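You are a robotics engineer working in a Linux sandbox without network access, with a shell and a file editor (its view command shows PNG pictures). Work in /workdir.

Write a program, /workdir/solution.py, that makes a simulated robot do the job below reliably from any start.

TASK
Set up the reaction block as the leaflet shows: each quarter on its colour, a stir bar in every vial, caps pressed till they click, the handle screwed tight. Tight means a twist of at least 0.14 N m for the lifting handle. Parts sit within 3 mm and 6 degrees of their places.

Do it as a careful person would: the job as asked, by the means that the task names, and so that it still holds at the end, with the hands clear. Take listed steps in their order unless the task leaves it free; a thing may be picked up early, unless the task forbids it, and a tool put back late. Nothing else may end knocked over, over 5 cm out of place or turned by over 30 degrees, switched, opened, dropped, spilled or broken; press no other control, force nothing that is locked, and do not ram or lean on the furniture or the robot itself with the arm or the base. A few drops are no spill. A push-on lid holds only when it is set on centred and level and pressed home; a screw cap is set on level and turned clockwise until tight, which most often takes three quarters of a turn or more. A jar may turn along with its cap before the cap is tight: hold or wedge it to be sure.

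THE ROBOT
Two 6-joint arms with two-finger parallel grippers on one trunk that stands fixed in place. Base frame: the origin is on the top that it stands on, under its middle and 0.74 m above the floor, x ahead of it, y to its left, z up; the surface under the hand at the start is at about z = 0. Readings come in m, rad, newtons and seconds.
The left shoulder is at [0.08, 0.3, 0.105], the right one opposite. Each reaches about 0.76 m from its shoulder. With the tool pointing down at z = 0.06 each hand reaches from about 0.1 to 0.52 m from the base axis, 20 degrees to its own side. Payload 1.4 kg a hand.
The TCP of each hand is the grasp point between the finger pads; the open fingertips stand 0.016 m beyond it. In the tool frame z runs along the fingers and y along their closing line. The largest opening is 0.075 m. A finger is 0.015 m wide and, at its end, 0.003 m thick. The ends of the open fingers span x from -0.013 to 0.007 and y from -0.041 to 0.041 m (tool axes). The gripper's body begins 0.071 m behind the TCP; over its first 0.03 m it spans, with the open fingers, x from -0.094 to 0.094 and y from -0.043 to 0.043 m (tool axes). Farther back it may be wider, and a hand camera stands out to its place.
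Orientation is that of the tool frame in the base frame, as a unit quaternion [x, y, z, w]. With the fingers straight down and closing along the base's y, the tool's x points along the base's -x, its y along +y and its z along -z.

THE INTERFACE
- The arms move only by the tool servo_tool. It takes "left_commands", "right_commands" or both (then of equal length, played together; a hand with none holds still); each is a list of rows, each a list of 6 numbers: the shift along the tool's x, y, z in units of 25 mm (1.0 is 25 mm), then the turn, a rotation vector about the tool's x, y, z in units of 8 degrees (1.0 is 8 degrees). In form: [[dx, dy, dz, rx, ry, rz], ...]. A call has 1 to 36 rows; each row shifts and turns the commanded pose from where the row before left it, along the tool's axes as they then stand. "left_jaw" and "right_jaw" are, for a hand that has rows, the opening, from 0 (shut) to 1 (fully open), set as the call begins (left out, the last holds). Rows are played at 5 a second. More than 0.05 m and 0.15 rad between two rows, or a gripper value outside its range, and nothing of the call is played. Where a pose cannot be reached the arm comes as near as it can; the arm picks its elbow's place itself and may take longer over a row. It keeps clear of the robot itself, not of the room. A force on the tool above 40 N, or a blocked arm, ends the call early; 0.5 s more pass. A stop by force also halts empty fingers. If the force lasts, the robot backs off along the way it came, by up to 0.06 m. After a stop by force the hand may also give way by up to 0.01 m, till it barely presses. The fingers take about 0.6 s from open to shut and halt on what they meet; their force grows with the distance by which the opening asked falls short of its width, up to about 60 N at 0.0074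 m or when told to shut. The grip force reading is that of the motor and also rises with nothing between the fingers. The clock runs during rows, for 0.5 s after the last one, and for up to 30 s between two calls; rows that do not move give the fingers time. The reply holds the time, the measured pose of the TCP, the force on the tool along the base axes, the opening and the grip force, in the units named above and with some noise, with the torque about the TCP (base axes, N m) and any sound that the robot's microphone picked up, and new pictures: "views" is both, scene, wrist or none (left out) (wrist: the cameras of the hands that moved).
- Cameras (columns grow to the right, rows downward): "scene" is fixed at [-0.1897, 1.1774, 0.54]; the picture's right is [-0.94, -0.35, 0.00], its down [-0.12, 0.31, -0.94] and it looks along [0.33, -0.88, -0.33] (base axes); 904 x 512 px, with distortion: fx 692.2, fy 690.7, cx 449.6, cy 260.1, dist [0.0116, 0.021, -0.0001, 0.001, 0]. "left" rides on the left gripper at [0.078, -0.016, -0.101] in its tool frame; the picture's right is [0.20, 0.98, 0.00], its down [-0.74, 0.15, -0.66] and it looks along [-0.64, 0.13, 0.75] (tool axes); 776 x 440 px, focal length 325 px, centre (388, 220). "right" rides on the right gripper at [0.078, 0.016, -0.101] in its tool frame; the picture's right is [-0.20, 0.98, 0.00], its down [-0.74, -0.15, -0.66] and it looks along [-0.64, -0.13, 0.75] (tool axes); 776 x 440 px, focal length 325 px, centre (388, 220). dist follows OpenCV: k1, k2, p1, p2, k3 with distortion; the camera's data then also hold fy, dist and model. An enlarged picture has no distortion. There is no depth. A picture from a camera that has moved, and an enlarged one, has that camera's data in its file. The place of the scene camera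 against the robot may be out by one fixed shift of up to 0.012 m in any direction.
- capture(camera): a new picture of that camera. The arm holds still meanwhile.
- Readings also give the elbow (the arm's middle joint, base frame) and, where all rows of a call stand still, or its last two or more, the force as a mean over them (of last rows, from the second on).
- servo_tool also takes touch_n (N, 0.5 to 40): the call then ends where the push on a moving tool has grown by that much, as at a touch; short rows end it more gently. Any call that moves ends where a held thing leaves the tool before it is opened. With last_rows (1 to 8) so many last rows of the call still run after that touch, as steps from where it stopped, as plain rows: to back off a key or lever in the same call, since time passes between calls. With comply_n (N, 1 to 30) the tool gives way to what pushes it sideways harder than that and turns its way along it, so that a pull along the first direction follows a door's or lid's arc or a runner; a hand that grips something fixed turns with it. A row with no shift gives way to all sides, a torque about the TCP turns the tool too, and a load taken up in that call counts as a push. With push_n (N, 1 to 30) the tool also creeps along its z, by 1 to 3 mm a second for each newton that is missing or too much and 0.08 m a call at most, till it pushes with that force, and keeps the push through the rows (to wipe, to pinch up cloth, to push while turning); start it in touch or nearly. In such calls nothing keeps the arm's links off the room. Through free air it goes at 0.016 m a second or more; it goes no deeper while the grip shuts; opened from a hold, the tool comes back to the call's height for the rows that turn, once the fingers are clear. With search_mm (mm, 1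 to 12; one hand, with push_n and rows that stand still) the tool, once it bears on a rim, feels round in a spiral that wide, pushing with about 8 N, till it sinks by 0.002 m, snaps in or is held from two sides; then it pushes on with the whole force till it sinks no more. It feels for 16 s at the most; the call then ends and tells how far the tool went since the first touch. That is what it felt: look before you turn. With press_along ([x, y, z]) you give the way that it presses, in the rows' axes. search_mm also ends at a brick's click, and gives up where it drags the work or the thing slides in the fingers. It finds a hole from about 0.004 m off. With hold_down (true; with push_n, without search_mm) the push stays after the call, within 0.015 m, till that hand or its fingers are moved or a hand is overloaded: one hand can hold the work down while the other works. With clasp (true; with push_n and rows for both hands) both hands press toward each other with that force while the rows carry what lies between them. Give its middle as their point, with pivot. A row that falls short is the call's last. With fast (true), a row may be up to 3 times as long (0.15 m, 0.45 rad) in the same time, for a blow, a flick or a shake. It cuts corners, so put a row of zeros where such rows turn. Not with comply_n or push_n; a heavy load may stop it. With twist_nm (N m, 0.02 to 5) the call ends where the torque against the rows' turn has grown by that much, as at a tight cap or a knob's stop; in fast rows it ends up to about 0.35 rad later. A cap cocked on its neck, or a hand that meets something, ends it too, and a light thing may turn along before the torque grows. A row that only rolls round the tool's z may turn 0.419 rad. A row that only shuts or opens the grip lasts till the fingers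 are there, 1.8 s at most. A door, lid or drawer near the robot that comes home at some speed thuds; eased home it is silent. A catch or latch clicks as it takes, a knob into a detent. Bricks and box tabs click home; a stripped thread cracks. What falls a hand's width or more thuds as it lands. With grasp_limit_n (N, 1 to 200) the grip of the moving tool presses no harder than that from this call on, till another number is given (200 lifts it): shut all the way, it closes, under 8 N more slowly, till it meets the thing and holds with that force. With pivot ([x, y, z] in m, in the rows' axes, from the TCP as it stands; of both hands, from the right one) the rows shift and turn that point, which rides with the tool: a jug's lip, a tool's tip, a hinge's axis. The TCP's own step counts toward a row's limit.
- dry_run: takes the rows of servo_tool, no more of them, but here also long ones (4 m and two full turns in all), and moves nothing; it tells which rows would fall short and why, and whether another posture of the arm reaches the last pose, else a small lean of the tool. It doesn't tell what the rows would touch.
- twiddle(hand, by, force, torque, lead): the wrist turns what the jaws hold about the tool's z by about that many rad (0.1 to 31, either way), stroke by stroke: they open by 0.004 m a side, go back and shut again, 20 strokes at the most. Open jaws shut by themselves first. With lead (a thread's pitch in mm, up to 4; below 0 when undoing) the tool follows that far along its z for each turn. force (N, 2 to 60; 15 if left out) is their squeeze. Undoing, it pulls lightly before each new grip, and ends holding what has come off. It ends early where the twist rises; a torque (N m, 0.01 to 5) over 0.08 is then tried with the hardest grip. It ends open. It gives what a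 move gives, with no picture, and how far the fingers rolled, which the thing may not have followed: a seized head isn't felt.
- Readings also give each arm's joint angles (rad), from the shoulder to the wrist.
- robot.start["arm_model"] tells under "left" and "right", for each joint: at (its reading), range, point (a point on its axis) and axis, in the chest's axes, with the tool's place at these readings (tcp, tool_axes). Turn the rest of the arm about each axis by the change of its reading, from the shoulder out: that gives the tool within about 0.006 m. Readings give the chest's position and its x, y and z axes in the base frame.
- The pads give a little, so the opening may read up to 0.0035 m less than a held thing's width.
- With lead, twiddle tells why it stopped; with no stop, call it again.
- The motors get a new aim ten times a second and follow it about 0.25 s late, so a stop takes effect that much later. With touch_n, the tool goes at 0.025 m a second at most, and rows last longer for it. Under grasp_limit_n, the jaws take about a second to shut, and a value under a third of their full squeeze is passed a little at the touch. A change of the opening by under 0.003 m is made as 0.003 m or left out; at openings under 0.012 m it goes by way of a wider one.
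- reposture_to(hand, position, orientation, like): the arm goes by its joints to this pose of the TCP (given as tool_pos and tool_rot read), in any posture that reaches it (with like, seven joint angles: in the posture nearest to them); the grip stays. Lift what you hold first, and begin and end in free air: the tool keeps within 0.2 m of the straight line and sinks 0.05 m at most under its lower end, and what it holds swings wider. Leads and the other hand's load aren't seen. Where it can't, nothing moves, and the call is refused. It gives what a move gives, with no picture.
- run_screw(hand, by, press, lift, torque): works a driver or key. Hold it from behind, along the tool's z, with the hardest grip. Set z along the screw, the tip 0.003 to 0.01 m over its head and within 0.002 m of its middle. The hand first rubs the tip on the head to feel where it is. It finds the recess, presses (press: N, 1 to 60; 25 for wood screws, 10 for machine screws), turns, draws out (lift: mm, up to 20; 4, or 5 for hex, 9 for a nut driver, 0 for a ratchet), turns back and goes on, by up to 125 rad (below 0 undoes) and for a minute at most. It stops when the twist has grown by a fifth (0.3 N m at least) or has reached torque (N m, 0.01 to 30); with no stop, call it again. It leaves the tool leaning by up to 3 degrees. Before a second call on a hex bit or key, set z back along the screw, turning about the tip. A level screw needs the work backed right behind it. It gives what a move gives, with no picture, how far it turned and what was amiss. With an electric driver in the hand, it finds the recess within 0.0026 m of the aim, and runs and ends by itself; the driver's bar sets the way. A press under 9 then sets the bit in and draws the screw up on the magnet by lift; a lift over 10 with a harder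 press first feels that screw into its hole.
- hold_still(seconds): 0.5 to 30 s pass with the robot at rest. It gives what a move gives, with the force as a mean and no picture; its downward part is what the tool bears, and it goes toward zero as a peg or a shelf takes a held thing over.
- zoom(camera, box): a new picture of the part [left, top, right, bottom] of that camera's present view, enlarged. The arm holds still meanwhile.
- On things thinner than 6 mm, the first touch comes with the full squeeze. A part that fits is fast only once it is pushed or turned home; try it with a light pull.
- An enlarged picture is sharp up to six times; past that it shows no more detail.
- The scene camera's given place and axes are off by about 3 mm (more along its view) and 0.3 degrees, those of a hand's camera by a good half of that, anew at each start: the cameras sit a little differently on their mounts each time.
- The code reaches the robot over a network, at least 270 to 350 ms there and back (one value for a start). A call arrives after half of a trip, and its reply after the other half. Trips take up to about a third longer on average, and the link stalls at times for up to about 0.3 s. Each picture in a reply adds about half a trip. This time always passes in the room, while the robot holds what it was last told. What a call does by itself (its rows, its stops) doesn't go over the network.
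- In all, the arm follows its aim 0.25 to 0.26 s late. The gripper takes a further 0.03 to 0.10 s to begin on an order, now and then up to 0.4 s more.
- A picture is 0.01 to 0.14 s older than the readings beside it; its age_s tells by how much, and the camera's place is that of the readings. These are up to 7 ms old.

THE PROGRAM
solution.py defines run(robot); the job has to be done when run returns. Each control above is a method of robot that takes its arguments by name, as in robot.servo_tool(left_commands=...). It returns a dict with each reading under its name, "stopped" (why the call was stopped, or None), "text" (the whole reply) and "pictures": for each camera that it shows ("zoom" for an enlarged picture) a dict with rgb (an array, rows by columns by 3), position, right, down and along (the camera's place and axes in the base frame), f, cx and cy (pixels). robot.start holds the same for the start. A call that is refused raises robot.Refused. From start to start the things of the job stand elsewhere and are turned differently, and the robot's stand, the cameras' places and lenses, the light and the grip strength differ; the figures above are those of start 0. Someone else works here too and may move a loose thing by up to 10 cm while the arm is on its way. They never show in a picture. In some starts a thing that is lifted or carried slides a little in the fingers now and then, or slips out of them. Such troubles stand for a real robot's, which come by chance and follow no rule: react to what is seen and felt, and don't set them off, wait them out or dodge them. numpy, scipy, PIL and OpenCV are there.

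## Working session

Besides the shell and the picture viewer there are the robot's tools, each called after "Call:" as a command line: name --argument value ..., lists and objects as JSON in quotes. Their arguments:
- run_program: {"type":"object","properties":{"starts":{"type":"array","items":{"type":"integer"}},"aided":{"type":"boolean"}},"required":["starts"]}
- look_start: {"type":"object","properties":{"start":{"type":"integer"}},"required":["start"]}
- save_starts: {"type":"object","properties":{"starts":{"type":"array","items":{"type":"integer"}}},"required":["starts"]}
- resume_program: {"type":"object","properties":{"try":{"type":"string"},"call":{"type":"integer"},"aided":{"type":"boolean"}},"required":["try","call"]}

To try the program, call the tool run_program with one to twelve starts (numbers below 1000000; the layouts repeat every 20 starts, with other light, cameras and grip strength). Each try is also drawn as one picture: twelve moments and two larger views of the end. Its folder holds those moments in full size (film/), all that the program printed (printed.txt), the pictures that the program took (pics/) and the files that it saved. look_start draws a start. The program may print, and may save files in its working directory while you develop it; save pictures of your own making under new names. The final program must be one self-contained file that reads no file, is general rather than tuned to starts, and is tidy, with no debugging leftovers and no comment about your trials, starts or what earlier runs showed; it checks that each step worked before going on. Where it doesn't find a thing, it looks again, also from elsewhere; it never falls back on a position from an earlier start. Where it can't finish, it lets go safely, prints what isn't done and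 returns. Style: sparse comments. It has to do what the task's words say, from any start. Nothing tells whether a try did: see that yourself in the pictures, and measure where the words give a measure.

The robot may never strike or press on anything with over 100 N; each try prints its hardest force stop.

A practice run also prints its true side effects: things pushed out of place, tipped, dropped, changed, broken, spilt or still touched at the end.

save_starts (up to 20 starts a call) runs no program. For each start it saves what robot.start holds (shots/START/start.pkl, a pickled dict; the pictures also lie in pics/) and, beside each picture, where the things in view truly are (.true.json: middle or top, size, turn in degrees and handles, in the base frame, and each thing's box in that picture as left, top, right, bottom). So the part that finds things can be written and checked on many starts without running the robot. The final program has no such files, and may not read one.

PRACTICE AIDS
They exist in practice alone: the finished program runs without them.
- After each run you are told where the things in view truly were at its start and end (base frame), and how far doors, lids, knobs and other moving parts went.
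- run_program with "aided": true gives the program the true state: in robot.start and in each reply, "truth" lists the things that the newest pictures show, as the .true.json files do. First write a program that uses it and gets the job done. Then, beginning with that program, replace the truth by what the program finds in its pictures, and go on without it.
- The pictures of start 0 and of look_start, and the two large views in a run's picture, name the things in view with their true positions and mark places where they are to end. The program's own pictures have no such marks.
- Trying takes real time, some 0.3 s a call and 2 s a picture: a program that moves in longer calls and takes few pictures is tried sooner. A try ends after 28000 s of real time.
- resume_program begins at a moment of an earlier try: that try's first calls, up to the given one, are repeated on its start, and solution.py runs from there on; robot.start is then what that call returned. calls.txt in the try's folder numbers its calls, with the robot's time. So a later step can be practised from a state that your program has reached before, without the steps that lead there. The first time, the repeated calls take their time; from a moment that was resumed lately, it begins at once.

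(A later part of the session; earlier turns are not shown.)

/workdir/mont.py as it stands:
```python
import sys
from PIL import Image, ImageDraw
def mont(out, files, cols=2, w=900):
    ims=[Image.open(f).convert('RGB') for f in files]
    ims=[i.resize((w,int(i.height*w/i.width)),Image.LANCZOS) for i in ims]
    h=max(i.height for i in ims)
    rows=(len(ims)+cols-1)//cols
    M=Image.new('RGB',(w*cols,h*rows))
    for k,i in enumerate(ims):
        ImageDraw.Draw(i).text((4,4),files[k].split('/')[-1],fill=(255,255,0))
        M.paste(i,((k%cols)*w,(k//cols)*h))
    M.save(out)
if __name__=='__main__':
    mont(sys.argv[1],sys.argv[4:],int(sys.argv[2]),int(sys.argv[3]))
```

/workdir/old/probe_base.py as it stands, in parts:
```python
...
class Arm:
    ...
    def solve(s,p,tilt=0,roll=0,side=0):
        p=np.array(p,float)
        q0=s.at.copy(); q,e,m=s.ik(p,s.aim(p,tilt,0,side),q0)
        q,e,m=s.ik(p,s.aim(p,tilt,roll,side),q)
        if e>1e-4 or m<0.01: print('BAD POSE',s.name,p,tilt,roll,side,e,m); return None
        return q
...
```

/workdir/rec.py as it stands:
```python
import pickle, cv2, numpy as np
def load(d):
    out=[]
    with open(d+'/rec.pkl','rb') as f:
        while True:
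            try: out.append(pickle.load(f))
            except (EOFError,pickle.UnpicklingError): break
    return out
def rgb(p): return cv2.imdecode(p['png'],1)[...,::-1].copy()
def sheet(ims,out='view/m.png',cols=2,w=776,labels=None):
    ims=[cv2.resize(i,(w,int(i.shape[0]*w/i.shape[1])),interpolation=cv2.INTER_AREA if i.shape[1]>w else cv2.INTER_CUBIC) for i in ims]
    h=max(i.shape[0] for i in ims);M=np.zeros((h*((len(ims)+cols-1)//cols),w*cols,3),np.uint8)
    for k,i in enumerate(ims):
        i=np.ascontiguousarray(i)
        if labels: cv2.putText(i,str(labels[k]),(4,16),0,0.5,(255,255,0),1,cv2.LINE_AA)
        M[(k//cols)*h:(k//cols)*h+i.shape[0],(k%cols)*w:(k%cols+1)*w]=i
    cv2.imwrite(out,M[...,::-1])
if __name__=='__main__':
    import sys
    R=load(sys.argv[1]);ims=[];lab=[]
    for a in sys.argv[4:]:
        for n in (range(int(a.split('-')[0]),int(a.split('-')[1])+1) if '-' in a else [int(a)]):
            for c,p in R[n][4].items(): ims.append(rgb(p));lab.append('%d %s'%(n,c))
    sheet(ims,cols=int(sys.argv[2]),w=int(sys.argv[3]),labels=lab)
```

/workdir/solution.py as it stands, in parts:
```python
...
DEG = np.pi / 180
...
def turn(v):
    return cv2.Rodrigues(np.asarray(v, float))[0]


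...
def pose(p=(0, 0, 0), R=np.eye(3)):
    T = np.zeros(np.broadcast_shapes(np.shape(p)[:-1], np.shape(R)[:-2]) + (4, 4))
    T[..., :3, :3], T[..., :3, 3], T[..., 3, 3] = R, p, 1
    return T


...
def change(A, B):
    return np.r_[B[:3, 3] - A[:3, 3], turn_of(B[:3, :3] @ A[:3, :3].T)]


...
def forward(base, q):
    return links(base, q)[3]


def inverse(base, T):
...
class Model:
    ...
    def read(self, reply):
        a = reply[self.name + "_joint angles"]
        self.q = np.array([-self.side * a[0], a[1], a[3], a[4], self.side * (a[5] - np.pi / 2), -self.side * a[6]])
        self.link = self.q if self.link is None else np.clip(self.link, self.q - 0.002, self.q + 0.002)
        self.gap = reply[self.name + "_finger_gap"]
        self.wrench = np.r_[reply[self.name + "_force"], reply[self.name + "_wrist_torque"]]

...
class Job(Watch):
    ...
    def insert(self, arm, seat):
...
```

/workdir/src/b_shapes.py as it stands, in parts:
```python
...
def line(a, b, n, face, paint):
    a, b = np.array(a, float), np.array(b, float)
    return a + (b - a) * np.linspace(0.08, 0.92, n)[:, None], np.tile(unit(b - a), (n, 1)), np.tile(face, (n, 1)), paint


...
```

View /workdir/view/m.png

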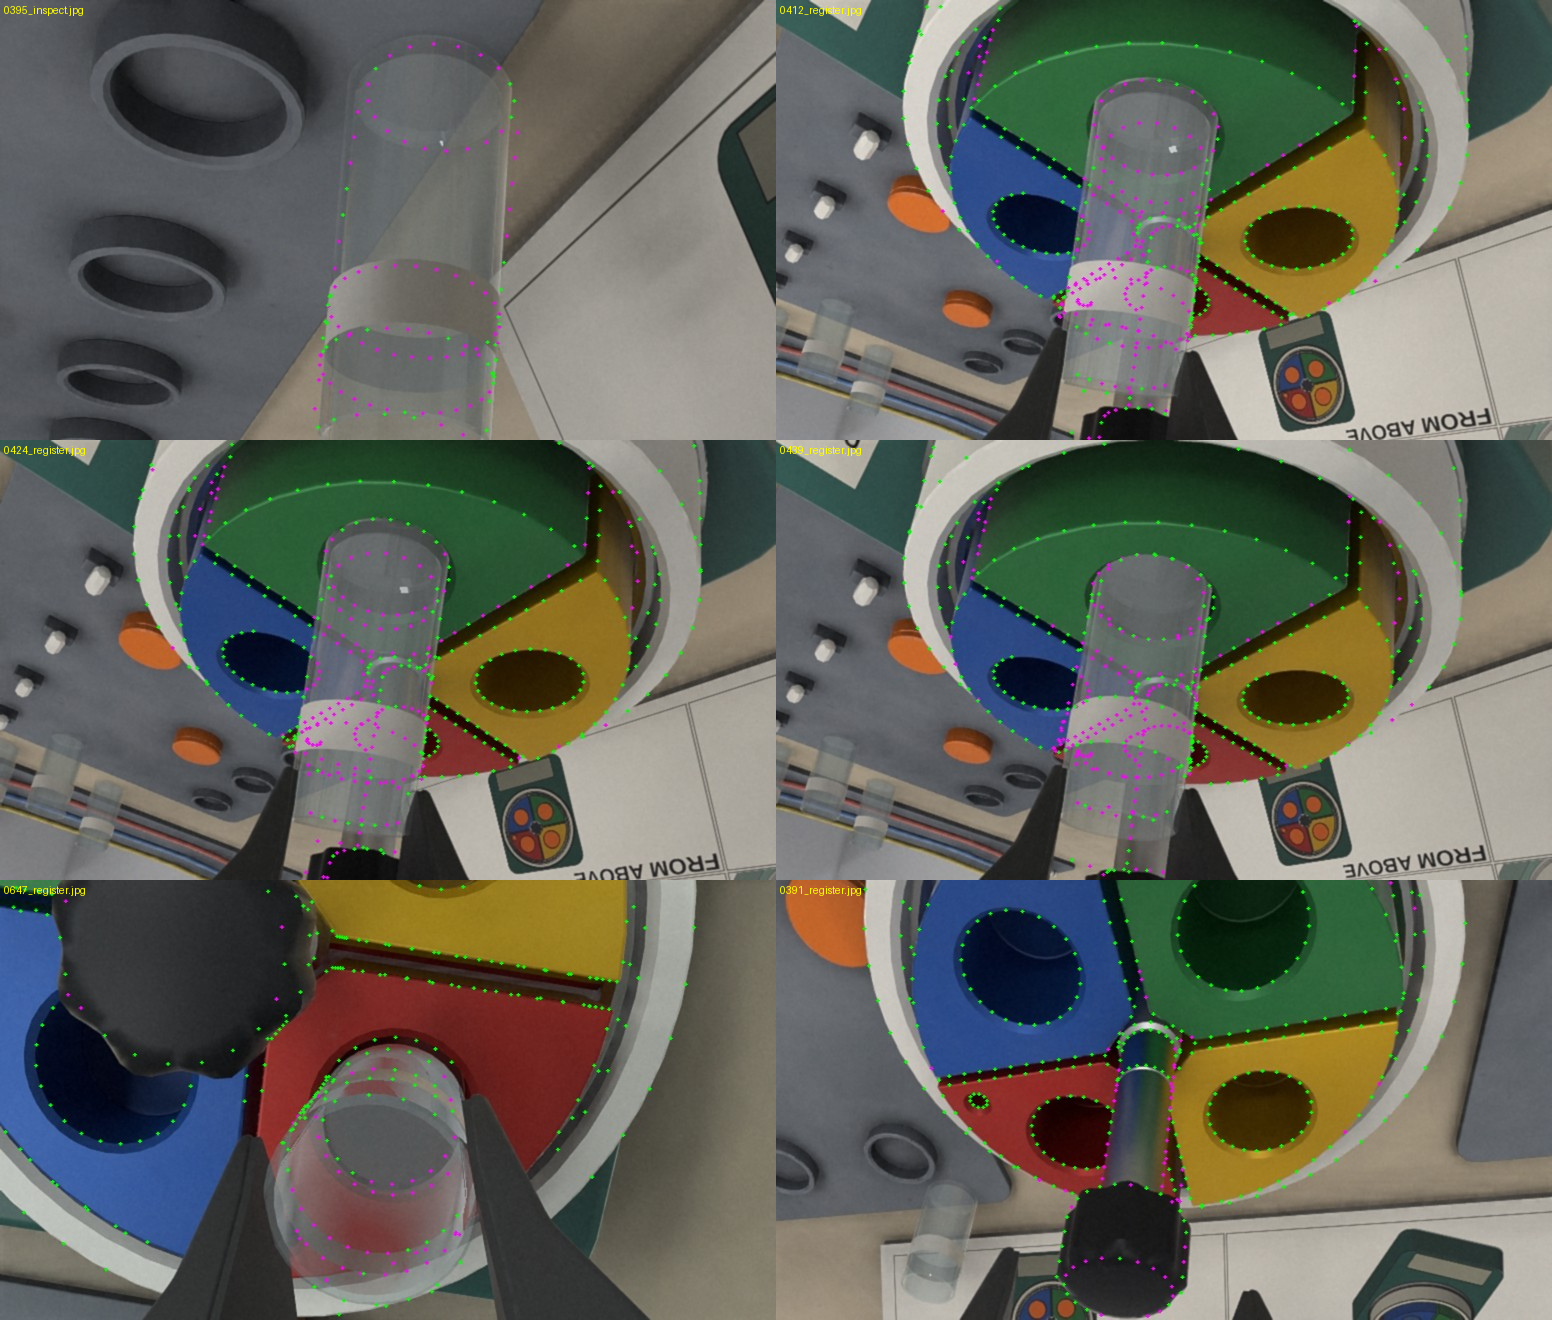

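```bash
cd /workdir && cat > dev/joints.py <<'E'
import sys; sys.path.insert(0,'/workdir')
import rec, numpy as np
from solution import *
d,name,a,b=sys.argv[1],sys.argv[2],int(sys.argv[3]),int(sys.argv[4])
R=rec.load(d); side=1 if name=='left' else -1; base=np.array([.06,.3*side,0])
def Q(r):
    a=r[name+'_joint angles']; return np.array([-side*a[0],a[1],a[3],a[4],side*(a[5]-np.pi/2),-side*a[6]])
C=forward(base,Q(R[0][3]))
np.set_printoptions(precision=1,suppress=True,linewidth=200)
prev=None
for n,nm,k,r,_ in R[1:b+1]:
    rows=k.get(name+'_commands')
    if rows:
        for w in rows: C=C@pose(np.array(w[:3])*.025,turn(np.array(w[3:])*8*DEG))
        if r.get('stopped'): C=forward(base,Q(r))
        q=Q(r);c=inverse(base,C)
        if n>=a: print(n,len(rows),'cmd-q',(c-q)*1e3,'dq',(q-prev)*1e3,'dcmd',(c-pc)*1e3,'F',np.array(r[name+'_force']),r['stopped'] or '')
        prev,pc=q,c
print(np.degrees(q))
E
python3 dev/joints.py runs/011_start0 left 396 436
```

```text
396 3 cmd-q [  6.4  11.3   2.   -0.4 -13.9   0.8] dq [ -5.  37.   7. -70.  -9. -12.] dcmd [-11.2  36.1  18.  -77.3  -6.8 -20.5] F [-1.2  0.3  0.9] 
397 2 cmd-q [  5.4  10.3   3.3   1.3 -13.9  -0.6] dq [-2.  1.  2. -3.  0. -2.] dcmd [-3.   0.   3.2 -1.3  0.  -3.4] F [ 1.1 -0.2  1.5] 
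398 1 cmd-q [  3.9  -8.6   5.5   5.3 -13.9  -0.8] dq [ 0. -1.  1. -4.  0. -4.] dcmd [ -1.4 -19.9   3.2  -0.    0.   -4.2] F [ 3.3 -2.2  1.5] 
399 1 cmd-q [  4.5  -8.6   2.   13.1 -11.9   2.2] dq [-2.  0.  6.  7. -2. -3.] dcmd [-1.5 -0.   2.5 14.9 -0.   0. ] F [ 2.3 -1.1 -0.9] 
400 4 cmd-q [  4.2  17.2 -20.8  -1.6  -0.9  -3.1] dq [-16.  55. -34. -38.   9.  -9.] dcmd [-16.3  80.8 -56.8 -52.7  20.  -14.3] F [-5.4  7.1 -1.7] 
401 2 cmd-q [  4.2  17.2 -20.8  -1.   -0.9  -3.1] dq [0. 0. 0. 0. 0. 0.] dcmd [-0.  -0.  -0.   0.6  0.   0. ] F [-3.2  3.8 -1. ] 
402 1 cmd-q [  5.2  11.2 -13.8   6.   -2.9   3.9] dq [-1.  6. -7. -7.  2. -7.] dcmd [-0. -0.  0.  0.  0. -0.] F [-0.7  1.5  0.6] 
403 5 cmd-q [  4.3 -14.1 -23.8  20.1  -2.9   4. ] dq [   1.  -11. -115.  129.    0.    0.] dcmd [   0.1  -36.3 -125.   143.1   -0.1    0.1] F [-0.1  0.2 -2.6] 
404 16 cmd-q [ 12.5  15.4  -3.6  32.8 -22.9   9.5] dq [-157. -909.  732.  190.  314. -417.] dcmd [-148.8 -879.5  752.2  202.6  294.  -411.4] F [-1.4  2.7  0.8] 
405 2 cmd-q [ 19.8   4.7 -18.1  30.  -24.9  18.7] dq [  6.  14. -13.   9. -11.   4.] dcmd [ 13.3   3.3 -27.5   6.2 -13.   13.1] F [-1.8  1.1 -3.2] 
406 2 cmd-q [ 23.   -6.3   0.8  31.2 -25.1  21. ] dq [  0. -14.   7.   2.  -3.   1.] dcmd [  3.2 -25.   25.8   3.2  -3.2   3.3] F [ 1.4 -3.8  2.7] 
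407 1 cmd-q [ 25.3  14.1 -21.4  34.5 -26.4  25.4] dq [ 1.  3. -1.  0. -2.  0.] dcmd [  3.3  23.4 -23.2   3.2  -3.3   4.4] F [-2.8  2.2 -1.7] 
409 5 cmd-q [ 18.8  10.  -15.3  37.6 -27.4  18.5] dq [  40.  131. -133.  118.  -61.   23.] dcmd [  33.5  126.9 -126.8  121.1  -62.    16.1] F [-2.9  1.6 -3. ] 
410 2 cmd-q [ 10.8  -9.1   7.5  38.  -28.6   3.3] dq [-8. -3.  2.  2.  0. -2.] dcmd [-16.  -22.2  24.7   2.5  -1.1 -17.2] F [ 4.7 -0.6  4. ] 
411 1 cmd-q [ 14.8  -0.1   3.7  43.1 -31.7   4.3] dq [-4. -9.  7. -3.  2. -1.] dcmd [-0.  -0.   3.2  2.  -1.2 -0. ] F [ 2.7 -0.2  1.3] 
413 3 cmd-q [ 18.6  12.3  -8.   38.3 -33.6   6.4] dq [ 16.  30. -25.  17. -16.  -2.] dcmd [ 19.8  42.4 -36.7  12.2 -17.8   0.1] F [-1.3  3.  -1.2] 
414 2 cmd-q [  9.2  12.8  14.2  40.3 -34.3   4.3] dq [-4.  0.  2. -2.  0.  2.] dcmd [-13.5   0.5  24.1  -0.   -0.8  -0. ] F [2.2 0.3 3.7] 
415 2 cmd-q [  9.4  11.6   8.4  54.2 -39.7   4.3] dq [ -1.   2.   9. -14.   4.   0.] dcmd [-0.8  0.7  3.3 -0.1 -1.4 -0. ] F [0.7 1.2 0.4] 
417 2 cmd-q [  4.8  -8.5   2.1  64.5 -39.6   4.3] dq [ 0. -9.  8. -5.  0.  0.] dcmd [ -4.5 -29.    1.7   5.2   0.   -0. ] F [ 5.8 -3.7  1.9] 
418 2 cmd-q [  8.9  -8.2 -14.3  67.6 -47.6   4.3] dq [-7.  0. -7.  7.  8.  0.] dcmd [ -3.    0.3 -23.4  10.1  -0.   -0. ] F [ 2.1  3.  -4.5] 
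419 2 cmd-q [ 20.8  -1.2 -14.3  65.7 -43.1   8.4] dq [ 3. -7.  0.  5.  0. -4.] dcmd [14.9 -0.   0.   3.2  4.5  0.1] F [ 0.4 -0.4  0.4] 
421 2 cmd-q [ 25.    2.7   6.2  48.2 -47.9   8.4] dq [  0. -14.  14. -14.  -1.   0.] dcmd [  4.2 -10.1  34.5 -31.6  -5.8   0. ] F [ 2.2 -2.1  4.8] 
422 2 cmd-q [ 19.3  23.5   7.5  69.  -44.5   8.5] dq [ 9.  2.  0.  2. -6.  0.] dcmd [ 3.3 22.7  1.3 22.8 -2.6  0. ] F [-1.   0.3  2.8] 
423 2 cmd-q [  6.4  25.7   8.3  72.2 -45.5   6.3] dq [-5.  1.  0.  0.  0.  2.] dcmd [-17.8   3.2   0.8   3.2  -1.   -0.2] F [3.  0.1 4.9] 
425 3 cmd-q [  9.8  -4.6   0.7  53.1 -32.8   8. ] dq [-21. -47.  77. -77.  28.  -2.] dcmd [-17.6 -77.3  69.5 -96.1  40.7  -0.3] F [ 4.3 -2.7  1.6] 
426 1 cmd-q [ 22.   -5.9 -17.9  69.8 -32.7   8.2] dq [ 5.  0. -5.  6.  0.  0.] dcmd [ 17.2  -1.4 -23.6  22.7   0.1   0.2] F [-1.6  1.  -6.5] 
427 1 cmd-q [ 23.2  -7.6 -12.6  44.1 -32.6   8.3] dq [ 0.  0. -7.  5.  0.  0.] dcmd [  1.2  -1.7  -1.7 -20.7   0.1   0. ] F [-0.8  0.3 -2.9] 
428 4 cmd-q [ 19.5  -0.3  19.3  31.4 -29.6   8.2] dq [  4. -14.  38. -33.  -3.   0.] dcmd [  0.3  -6.7  69.9 -45.7   0.   -0.1] F [ 1.6 -2.6  4.6] 
429 7 cmd-q [  9.7  20.5   4.4  49.4 -28.9   0.3] dq [-6.  4.  0.  0. -2.  4.] dcmd [-15.8  24.8 -14.9  18.   -1.3  -3.8] F [-1.3  5.9  0.6] 
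430 11 cmd-q [ 10.7  20.5  -4.6  56.6 -28.9   6.1] dq [-1.  0.  9. -7.  0. -2.] dcmd [-0.  -0.  -0.   0.2 -0.   3.8] F [-1.7  3.6 -0.1] 
431 6 cmd-q [ 12.5  37.   43.    4.9 -31.1   8. ] dq [ -2. -21.  58. -53.   2.  -2.] dcmd [  -0.1   -4.5  105.6 -104.8   -0.2   -0.1] F [-0.7  4.7 13.6] 
432 9 cmd-q [  7.5  44.9  19.3  30.1 -21.8  -0.8] dq [ 5. -7.  8. -7. -9.  5.] dcmd [  0.    0.9 -15.7  18.2   0.2  -3.8] F [-2.5  6.7  9.2] 
433 14 cmd-q [ 12.6  48.9  15.3  12.8 -26.8   5.7] dq [-5. -4.  4. -5.  5. -3.] dcmd [  0.    0.    0.  -22.3   0.    3.4] F [-4.3  7.4  7.1] 
434 5 cmd-q [ 20.2  12.1 -24.2  50.4 -24.1   8. ] dq [   9.   47. -115.  128.   -3.   -2.] dcmd [  16.6   10.2 -154.5  165.6   -0.3    0.3] F [-0.7  2.2 -4.9] 
435 2 cmd-q [ 12.6  -4.4 -14.2  19.7 -26.1   7.8] dq [ -9. -10. -14.   8.   5.   0.] dcmd [-16.6 -26.5  -4.  -22.7   3.1  -0.2] F [ 0.9  1.5 -2.8] 
436 2 cmd-q [ 19.1  10.5   3.1   7.  -22.5   7.8] dq [ 9. 10.  5. -5. -3.  0.] dcmd [ 15.5  24.9  22.2 -17.7   0.6  -0. ] F [-0.2  0.   1.4] 
[-54.  -14.7 111.9  52.2  -5.4   3.1]
```

```bash
cd /workdir && ls runs/011_start0/film; python3 - <<'E'
from PIL import Image
import glob
f=sorted(glob.glob('runs/011_start0/film/*'))
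print(Image.open(f[0]).size)
E
python3 mont.py view/m.png 2 800 $(ls runs/011_start0/film/* | sed -n '6,9p')
```

```text
00_0s.png
01_49s.png
02_95s.png
03_176s.png
04_247s.png
05_386s.png
06_534s.png
07_768s.png
08_899s.png
09_1108s.png
10_1294s.png
11_1547s.png
(640, 400)
```

View /workdir/view/m.png

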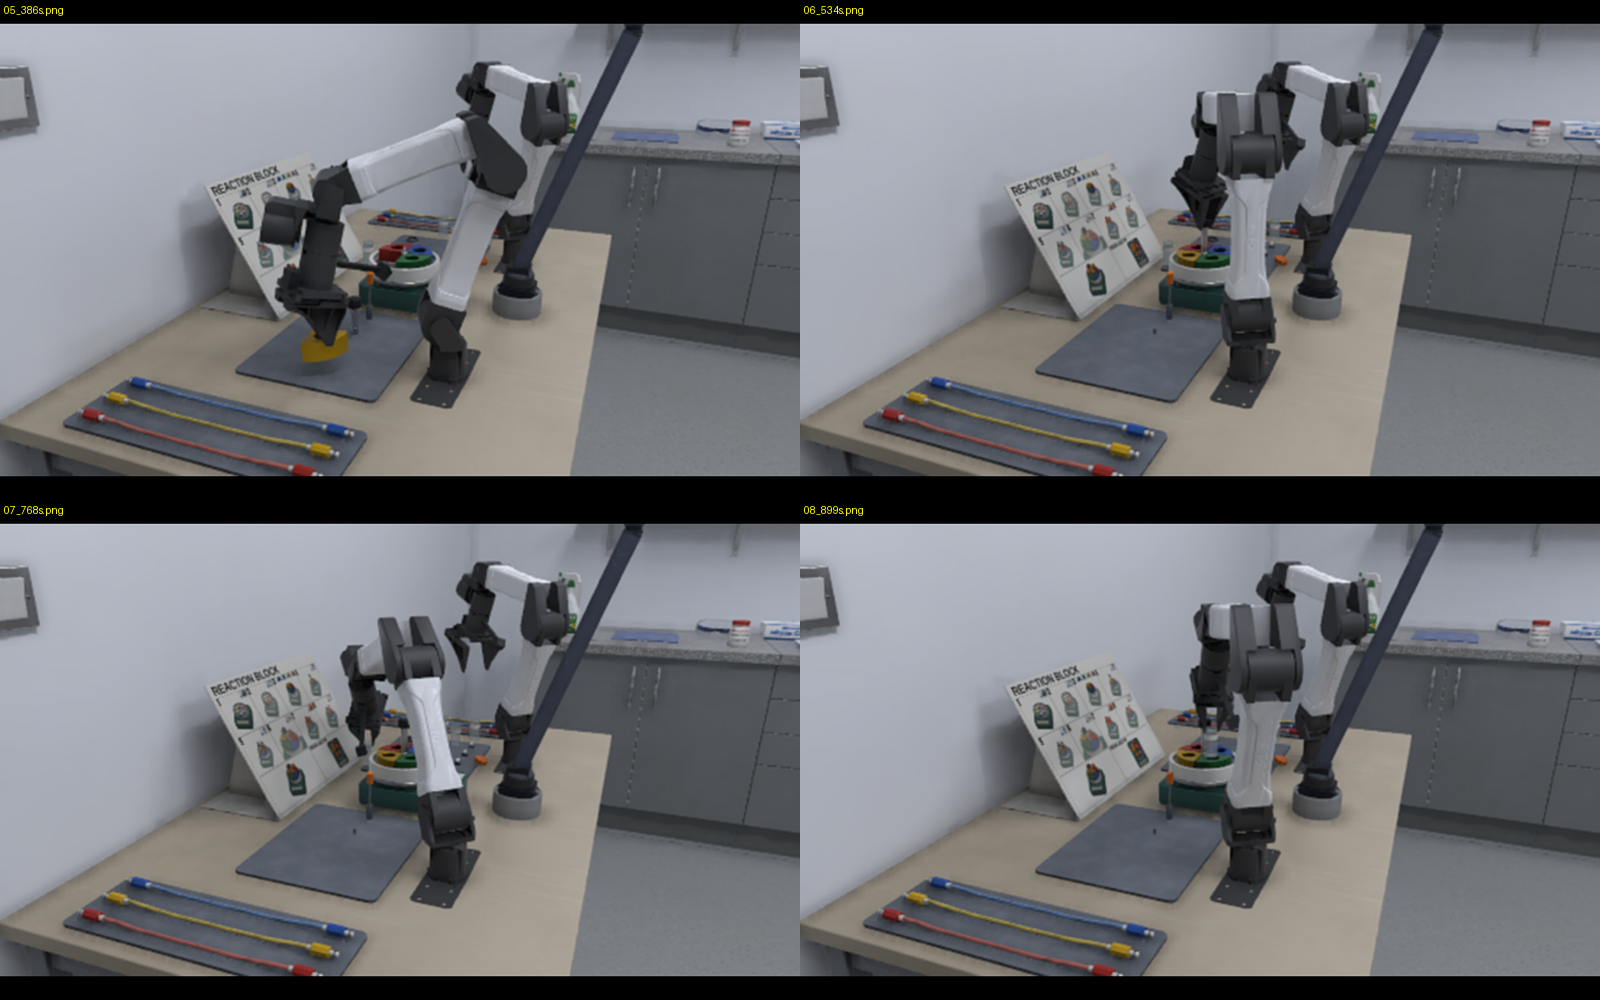

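```bash
cd /workdir && cat > dev/joints2.py <<'E'
import sys; sys.path.insert(0,'/workdir')
import rec, numpy as np, pickle, os
from solution import *
def table(d,name):
    f=d+'/light.pkl'
    if not os.path.exists(f): pickle.dump([r[:4] for r in rec.load(d)],open(f,'wb'))
    R=pickle.load(open(f,'rb')); side=1 if name=='left' else -1; base=np.array([.06,.3*side,0])
    def Q(r):
        a=r[name+'_joint angles']; return np.array([-side*a[0],a[1],a[3],a[4],side*(a[5]-np.pi/2),-side*a[6]])
    C=forward(base,Q(R[0][3]));out=[]
    for n,nm,k,r in R[1:]:
        rows=k.get(name+'_commands')
        if rows and 'refused' not in r:
            for w in rows: C=C@pose(np.array(w[:3])*.025,turn(np.array(w[3:])*8*DEG))
            q=Q(r);T=forward(base,q)
            if r.get('stopped'): C=T
            J=np.array([change(T,forward(base,q+1e-5*e))/1e-5 for e in np.eye(6)])
            tau=-J@np.r_[r[name+'_force'],r[name+'_wrist_torque']]
            out.append((n,len(rows),q,inverse(base,C),tau,r,k))
    return out
if __name__=='__main__':
    np.set_printoptions(precision=1,suppress=True,linewidth=200)
    t=table(sys.argv[1],sys.argv[2])
    tr=np.array([x[3]-x[2] for x in t]);tau=np.array([x[4] for x in t])
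    a,b=np.diff(tr,axis=0),np.diff(tau,axis=0); small=np.array([x[1]<=2 for x in t[1:]])
    K=np.array([np.median((b[:,j]/a[:,j])[small&(abs(a[:,j])>.007)]) for j in range(6)]);print('K',K)
    p=None
    for x in t:
        e=x[4]/K
        if int(sys.argv[3])<=x[0]<=int(sys.argv[4]): print(x[0],x[1],'true trail',e*1e3,'lost',((x[3]-x[2]-e)-p)*1e3,'dcmd',(x[3]-pc)*1e3)
        p=x[3]-x[2]-e;pc=x[3]
E
python3 dev/joints2.py runs/011_start0 left 403 436
```

```text
K [ 52.  -11.3 113.3 -17.3  -9.1  12.5]
403 5 true trail [  0.5 111.5  -8.2  16.    6.1  -4.2] lost [  -4.4 -154.9   -3.8   16.    -8.9    5.2] dcmd [   0.1  -36.3 -125.   143.1   -0.1    0.1]
404 16 true trail [ -2.7 -45.7  -1.5  26.8  11.5   0.8] lost [ 11.4 186.7  13.4   1.9 -25.4   0.6] dcmd [-148.8 -879.5  752.2  202.6  294.  -411.4]
405 2 true trail [  4.   56.9 -12.3  37.9  -3.    1.6] lost [   0.5 -113.3   -3.6  -13.9   12.6    8.3] dcmd [ 13.3   3.3 -27.5   6.2 -13.   13.1]
406 2 true trail [  4.7 -48.8  15.6 -70.7 -10.5   0.6] lost [  2.5  94.7  -9.  109.8   7.3   3.4] dcmd [  3.2 -25.   25.8   3.2  -3.2   3.3]
407 1 true trail [  5.3  19.1 -10.7  51.9 -20.7   9.6] lost [   1.7  -47.4    4.1 -119.4    8.9   -4.6] dcmd [  3.3  23.4 -23.2   3.2  -3.3   4.4]
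409 5 true trail [  7.4  48.2 -13.1  48.4 -15.8   7. ] lost [ -8.7 -33.2   8.6   6.6  -5.9  -4.3] dcmd [  33.5  126.9 -126.8  121.1  -62.    16.1]
410 2 true trail [-18.7 -81.8  17.5 -63.5  62.7 -21.1] lost [ 18.2 110.9  -7.9 112.4 -79.7  12.9] dcmd [-16.  -22.2  24.7   2.5  -1.1 -17.2]
411 1 true trail [-10.1 -29.8   7.6 -34.6  37.4 -17.5] lost [ -4.6 -43.    6.2 -23.9  22.1  -2.6] dcmd [-0.  -0.   3.2  2.  -1.2 -0. ]
413 3 true trail [-2.9 13.3 -9.1 48.6 21.7 -6.8] lost [ -3.4 -30.8   5.  -87.9  13.9  -8.6] dcmd [ 19.8  42.4 -36.7  12.2 -17.8   0.1]
414 2 true trail [-10.2 -76.9  11.7 -25.4  30.8 -11. ] lost [-2.2 90.8  1.3 76.  -9.9  2.2] dcmd [-13.5   0.5  24.1  -0.   -0.8  -0. ]
415 2 true trail [ -8.4 -12.9   0.2   5.3  37.8  -3.9] lost [ -1.5 -65.3   5.8 -16.9 -12.3  -7.1] dcmd [-0.8  0.7  3.3 -0.1 -1.4 -0. ]
417 2 true trail [ -15.3  -22.2   17.8 -100.2   50.4  -15.3] lost [  2.3 -10.7 -23.9 115.8 -12.6  11.4] dcmd [ -4.5 -29.    1.7   5.2   0.   -0. ]
418 2 true trail [-18.5  86.  -13.3  24.1  73.4 -19.7] lost [   7.3 -107.9   14.6 -121.3  -31.     4.4] dcmd [ -3.    0.3 -23.4  10.1  -0.   -0. ]
419 2 true trail [ -1.  -17.8   3.2 -16.5  18.8  -6.5] lost [ -5.6 110.8 -16.5  38.8  59.2  -9.1] dcmd [14.9 -0.   0.   3.2  4.5  0.1]
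421 2 true trail [ -3.2 -95.4  18.7 -59.1  12.8  -7.3] lost [ 6.4 81.6  5.  25.1  1.2  0.8] dcmd [  4.2 -10.1  34.5 -31.6  -5.8   0. ]
422 2 true trail [  3.2 -68.9   6.3   0.6  -3.7   1.1] lost [-12.1  -5.8  13.7 -38.9  20.   -8.3] dcmd [ 3.3 22.7  1.3 22.8 -2.6  0. ]
423 2 true trail [ -15.2 -104.5   16.7  -42.    48.5   -7.8] lost [  5.5  37.8  -9.6  45.8 -53.2   6.7] dcmd [-17.8   3.2   0.8   3.2  -1.   -0.2]
425 3 true trail [-11.2 -16.8  13.2 -70.2  35.3 -11.1] lost [  -0.6 -117.9   -4.     9.1   25.9    5.1] dcmd [-17.6 -77.3  69.5 -96.1  40.7  -0.3]
426 1 true trail [  5.6 132.  -21.   45.9  -1.   -7.6] lost [  -4.5 -150.2   15.5  -99.4   36.4   -3.4] dcmd [ 17.2  -1.4 -23.6  22.7   0.1   0.2]
427 1 true trail [ 1.9 57.4 -9.1 18.5  3.9  1. ] lost [ 4.9 73.  -6.6  1.7 -4.9 -8.5] dcmd [  1.2  -1.7  -1.7 -20.7   0.1   0. ]
428 4 true trail [  -0.2 -100.5   19.7  -66.5    1.6   -0. ] lost [ -1.7 165.2   3.1  72.2   5.3   1. ] dcmd [  0.3  -6.7  69.9 -45.7   0.   -0.1]
429 7 true trail [ -9.5 -50.6  -7.   61.8  29.2 -15.2] lost [  -0.5  -29.1   11.9 -110.3  -27.     7.3] dcmd [-15.8  24.8 -14.9  18.   -1.3  -3.8]
430 11 true trail [ -3.6 -31.6  -5.7  40.3  17.2  -2.9] lost [ -4.9 -19.  -10.3  28.7  12.1  -6.4] dcmd [-0.  -0.  -0.   0.2 -0.   3.8]
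431 6 true trail [ -10.5 -355.    35.   -28.8   24.9  -10. ] lost [  8.7 339.9   6.9  17.3 -10.    9. ] dcmd [  -0.1   -4.5  105.6 -104.8   -0.2   -0.1]
432 9 true trail [  -7.8 -259.6   16.8   27.9   22.3  -11.2] lost [ -7.7 -87.5  -5.5 -31.4  11.8  -7.6] dcmd [  0.    0.9 -15.7  18.2   0.2  -3.8]
433 14 true trail [  -2.9 -215.4    7.4   59.6   10.1   -2.4] lost [  0.2 -40.2   5.4 -49.    7.3  -2.3] dcmd [  0.    0.    0.  -22.3   0.    3.4]
434 5 true trail [ -2.1  92.  -17.   43.6  19.9 -11.2] lost [   6.8 -344.2  -15.1   53.6   -7.1   11.1] dcmd [  16.6   10.2 -154.5  165.6   -0.3    0.3]
435 2 true trail [-8.7 50.  -8.3 15.  36.5 -8.8] lost [ -1.   25.5   1.3  -2.1 -18.6  -2.6] dcmd [-16.6 -26.5  -4.  -22.7   3.1  -0.2]
436 2 true trail [  0.2 -31.3   3.7  -3.6   6.5  -0.1] lost [-2.3 96.2  5.3  5.8 33.5 -8.8] dcmd [ 15.5  24.9  22.2 -17.7   0.6  -0. ]/workdir/dev/joints2.py:26: RuntimeWarning: divide by zero encountered in divide
  K=np.array([np.median((b[:,j]/a[:,j])[small&(abs(a[:,j])>.007)]) for j in range(6)]);print('K',K)
```

```bash
cd /workdir && cat > dev/joints3.py <<'E'
import sys; sys.path.insert(0,'/workdir'); sys.path.insert(0,'/workdir/dev')
from joints2 import *
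try:
    import matplotlib; print('mpl')
except Exception as e: print(e)
# re-based accumulation: error in tool frame, per call, for plots
def plot(series,n,out,H=130,W=1500,lim=60):
    im=np.full((H*len(series),W,3),255,np.uint8)
    x=((n-n[0])/(n[-1]-n[0])*(W-40)+30).astype(int)
    for k,s in enumerate(series):
        for v in (-40,-20,0,20,40): cv2.line(im,(0,int(k*H+H/2-v*H/2/lim)),(W,int(k*H+H/2-v*H/2/lim)),(200,200,200) if v else (120,120,120))
        cv2.line(im,(0,k*H),(W,k*H),(0,0,0))
        y=(k*H+H/2-np.clip(s,-lim,lim)*H/2/lim).astype(int)
        cv2.polylines(im,[np.c_[x,y].astype(np.int32)],False,(200,0,0),1,cv2.LINE_AA)
    for m in range(0,int(n[-1]),50):
        if m>=n[0]: cv2.putText(im,str(m),(int((m-n[0])/(n[-1]-n[0])*(W-40)+20),12),0,.4,(0,0,0))
    cv2.imwrite(out,im)
t=[x for x in table(sys.argv[1],sys.argv[2]) if x[0]<int(sys.argv[3])]
n=np.array([x[0] for x in t]);tr=np.array([x[3]-x[2] for x in t])*1e3
plot(list(tr.T),n,'view/m.png')
E
python3 dev/joints3.py runs/011_start0 left 630
```

```text
No module named 'matplotlib'
```

View /workdir/view/m.png

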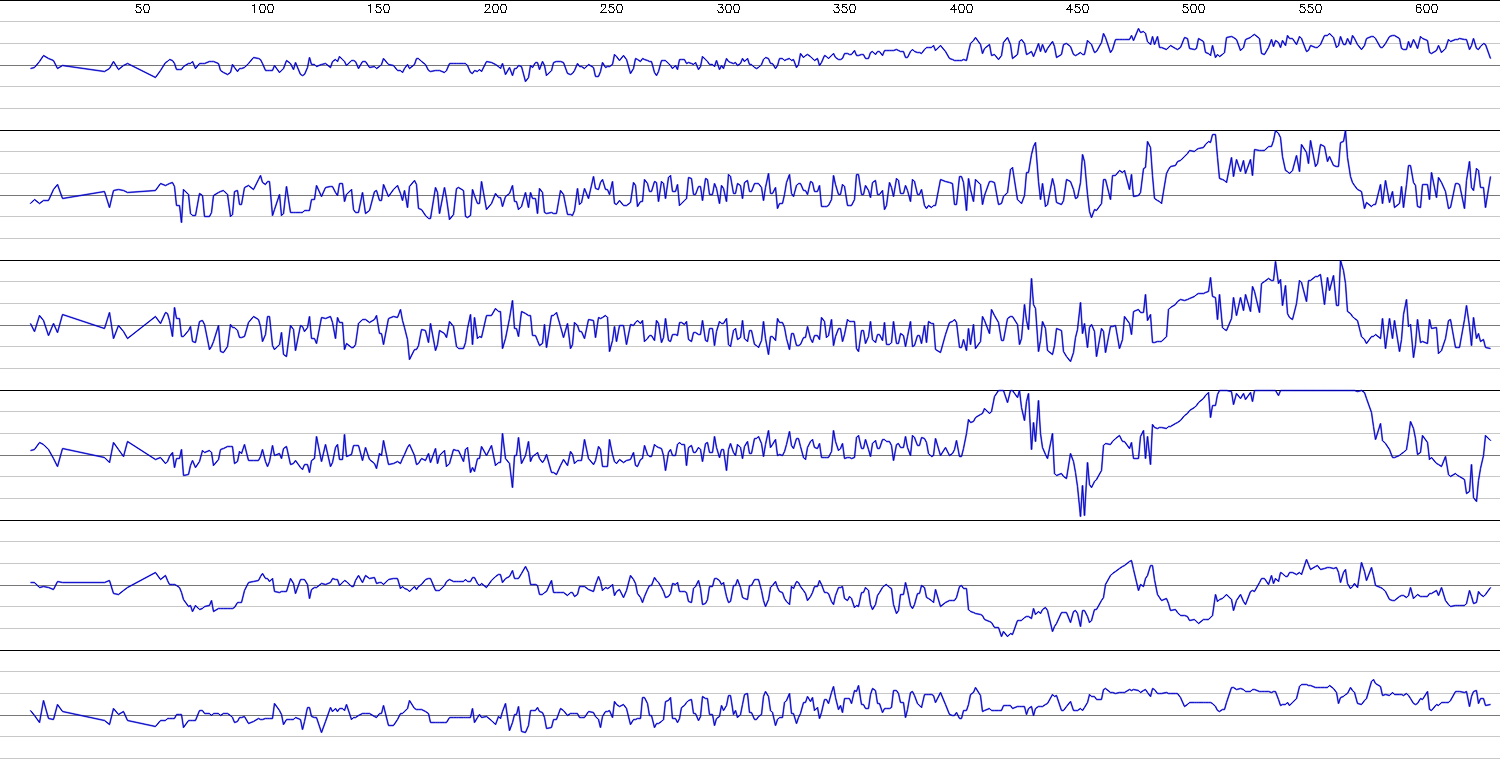

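```bash
cd /workdir && cat > dev/joints4.py <<'E'
import sys; sys.path.insert(0,'/workdir'); sys.path.insert(0,'/workdir/dev')
from joints2 import *
np.set_printoptions(precision=2,suppress=True,linewidth=200)
name='left';base=np.array([.06,.3,0])
t=table('runs/011_start0',name)
def Jac(q):
    T=forward(base,q);return np.array([change(T,forward(base,q+1e-5*e))/1e-5 for e in np.eye(6)])
W=lambda x:np.r_[x[5][name+'_force'],x[5][name+'_wrist_torque']]
D=[(Jac(b[2]),(b[3]-b[2])-(a[3]-a[2]),W(b)-W(a)) for a,b in zip(t,t[1:]) if 60<b[0]<395 and abs(b[2]-a[2]).max()<.05]
print(len(D))
def pred(x,J,e,mode):
    tau=-x[:6]*e
    if mode==0: return np.linalg.solve(J.T@J+np.diag(np.repeat(np.exp(x[6:8]),3)),J.T@tau)
    F=np.linalg.solve(J[:,:3].T@J[:,:3]+np.exp(x[6])*np.eye(3),J[:,:3].T@tau)
    if mode==1: return np.r_[F,np.linalg.solve(J[:,3:].T@J[:,3:]+np.exp(x[7])*np.eye(3),J[:,3:].T@(tau-J[:,:3]@F))]
    if mode==2: return np.r_[F,np.linalg.solve(J[:,3:].T@J[:,3:]+np.exp(x[7])*np.eye(3),J[:,3:].T@tau)]
for mode in range(3):
    f=lambda x:np.concatenate([(pred(x,J,e,mode)-w)/np.repeat([.5,.03],3) for J,e,w in D])
    s=least_squares(f,np.r_[80,80,80,20,10,10,-6,-4],loss='soft_l1');print(mode,s.x,s.fun.reshape(-1,6).std(0)*np.repeat([.5,.03],3))
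print(np.array([w for _,_,w in D]).std(0))
for x in t:
    if 400<=x[0]<=427: print(x[0],W(x),x[5]['text'][:60].replace('\n',' | '))
E
python3 dev/joints4.py
```

```text
181
0 [ 34.65  34.11 244.46  67.73  25.43 411.95  -3.84 115.88] [2.16 2.6  2.41 0.08 0.07 0.06]
1 [ 34.92  27.35 216.56  45.32  20.61 282.46 -34.57 114.84] [2.13 2.59 2.49 0.08 0.07 0.06]
2 [ 34.65  34.13 244.48  67.74  25.43 411.95  -3.84  95.4 ] [2.16 2.6  2.41 0.08 0.07 0.06]
[3.17 3.85 3.33 0.08 0.07 0.06]
400 [-5.4   7.1  -1.7   0.02  0.04 -0.07] clock: 764.9 | left_tool_pos: [0.3884, -0.1061, 0.0684] | left_t
401 [-3.2   3.8  -1.    0.    0.02 -0.06] clock: 766.2 | left_tool_pos: [0.3885, -0.1062, 0.0686] | left_t
402 [-0.7   1.5   0.6   0.01  0.05 -0.05] clock: 768.3 | left_tool_pos: [0.3901, -0.1088, 0.0692] | left_t
403 [-0.1   0.2  -2.6  -0.04 -0.04 -0.05] clock: 770.2 | left_tool_pos: [0.3905, -0.1091, 0.1017] | left_t
404 [-1.4   2.7   0.8  -0.08 -0.09  0.05] clock: 774.8 | left_tool_pos: [0.2185, 0.0596, 0.1657] | left_to
405 [-1.8   1.1  -3.2  -0.03 -0.14  0.05] clock: 776.1 | left_tool_pos: [0.2195, 0.0591, 0.1656] | left_to
406 [ 1.4  -3.8   2.7  -0.02 -0.1   0.02] clock: 777.4 | left_tool_pos: [0.2176, 0.0608, 0.1669] | left_to
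407 [-2.8   2.2  -1.7  -0.05  0.02  0.05] clock: 778.4 | left_tool_pos: [0.2179, 0.0606, 0.1667] | left_to
409 [-2.9   1.6  -3.   -0.05 -0.09  0.06] clock: 781.1 | left_tool_pos: [0.224, 0.0559, 0.1661] | left_too
410 [ 4.7  -0.6   4.    0.02 -0.08 -0.08] clock: 782.4 | left_tool_pos: [0.221, 0.0556, 0.1664] | left_too
411 [ 2.7  -0.2   1.3  -0.04 -0.1  -0.1 ] clock: 783.5 | left_tool_pos: [0.2204, 0.0561, 0.1666] | left_to
413 [-1.3   3.   -1.2   0.07 -0.07 -0.02] clock: 785.7 | left_tool_pos: [0.2233, 0.0548, 0.1656] | left_to
414 [ 2.2   0.3   3.7   0.09  0.02 -0.06] clock: 787.0 | left_tool_pos: [0.2226, 0.0544, 0.1651] | left_to
415 [ 0.7   1.2   0.4   0.07 -0.1   0.07] clock: 788.3 | left_tool_pos: [0.2236, 0.0528, 0.1624] | left_to
417 [ 5.8  -3.7   1.9  -0.05 -0.1  -0.03] clock: 790.4 | left_tool_pos: [0.2231, 0.0533, 0.1627] | left_to
418 [ 2.1   3.   -4.5  -0.12 -0.17 -0.04] clock: 791.6 | left_tool_pos: [0.2223, 0.0537, 0.1644] | left_to
419 [ 0.4  -0.4   0.4   0.   -0.21  0.02] clock: 792.9 | left_tool_pos: [0.222, 0.0555, 0.1664] | left_too
421 [ 2.2  -2.1   4.8   0.1  -0.05 -0.03] clock: 795.0 | left_tool_pos: [0.2214, 0.0557, 0.1662] | left_to
422 [-1.    0.3   2.8   0.1  -0.07  0.03] clock: 796.2 | left_tool_pos: [0.2226, 0.0567, 0.1655] | left_to
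423 [ 3.    0.1   4.9   0.09 -0.03  0.04] clock: 797.5 | left_tool_pos: [0.2214, 0.0558, 0.1654] | left_to
425 [ 4.3  -2.7   1.6   0.   -0.01 -0.04] clock: 799.7 | left_tool_pos: [0.2203, 0.0551, 0.1587] | left_to
426 [-1.6   1.   -6.5  -0.09 -0.19 -0.06] clock: 800.8 | left_tool_pos: [0.2212, 0.0564, 0.1595] | left_to
427 [-0.8   0.3  -2.9  -0.04 -0.12  0.05] clock: 801.9 | left_tool_pos: [0.2215, 0.0561, 0.1619] | left_to
```

```bash
cd /workdir && python3 dev/joints3.py runs/011_start0 right 940 && cp view/m.png view/a.png && python3 dev/joints3.py runs/011_start7 left 940 && cp view/m.png view/b.png && python3 dev/joints3.py runs/011_start7 right 940 && cp view/m.png view/c.png && python3 mont.py view/m.png 2 900 view/a.png view/b.png view/c.png; grep -h "PLAN" runs/011_start7/log.txt | cut -c1-150
```

```text
No module named 'matplotlib'
No module named 'matplotlib'
No module named 'matplotlib'
[53 124 cpu22] PLAN Ring white 0.6637 left [486.87  455.651  18.615] tilt 15.0  [342.165 107.941  64.158]
[82 187 cpu23] PLAN Quarter red 1.1471 left [469.178 281.876  20.381] tilt 22.5  [363.512  77.68   69.955]
[116 236 cpu24] PLAN Quarter green 1.265 left [302.197 287.516  21.911] tilt 15.0  [320.899 138.178  70.36 ]
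[146 285 cpu26] PLAN Quarter yellow 1.3939 left [274.011 498.53   22.859] tilt 15.0  [372.454 129.236  69.994]
[180 341 cpu27] PLAN Quarter blue 1.18 left [271.307 389.053  22.008] tilt 15.0  [311.957  86.622  70.321]
[206 382 cpu29] PLAN Handle black 0.2942 left [358.422 484.43   41.098] tilt 22.5  [342.435 107.863 104.157]
[358 732 cpu37] PLAN Vial label 1.6247 left [448.158 -48.218  33.456] tilt 30.0  [373.132 129.452  75.867]
```

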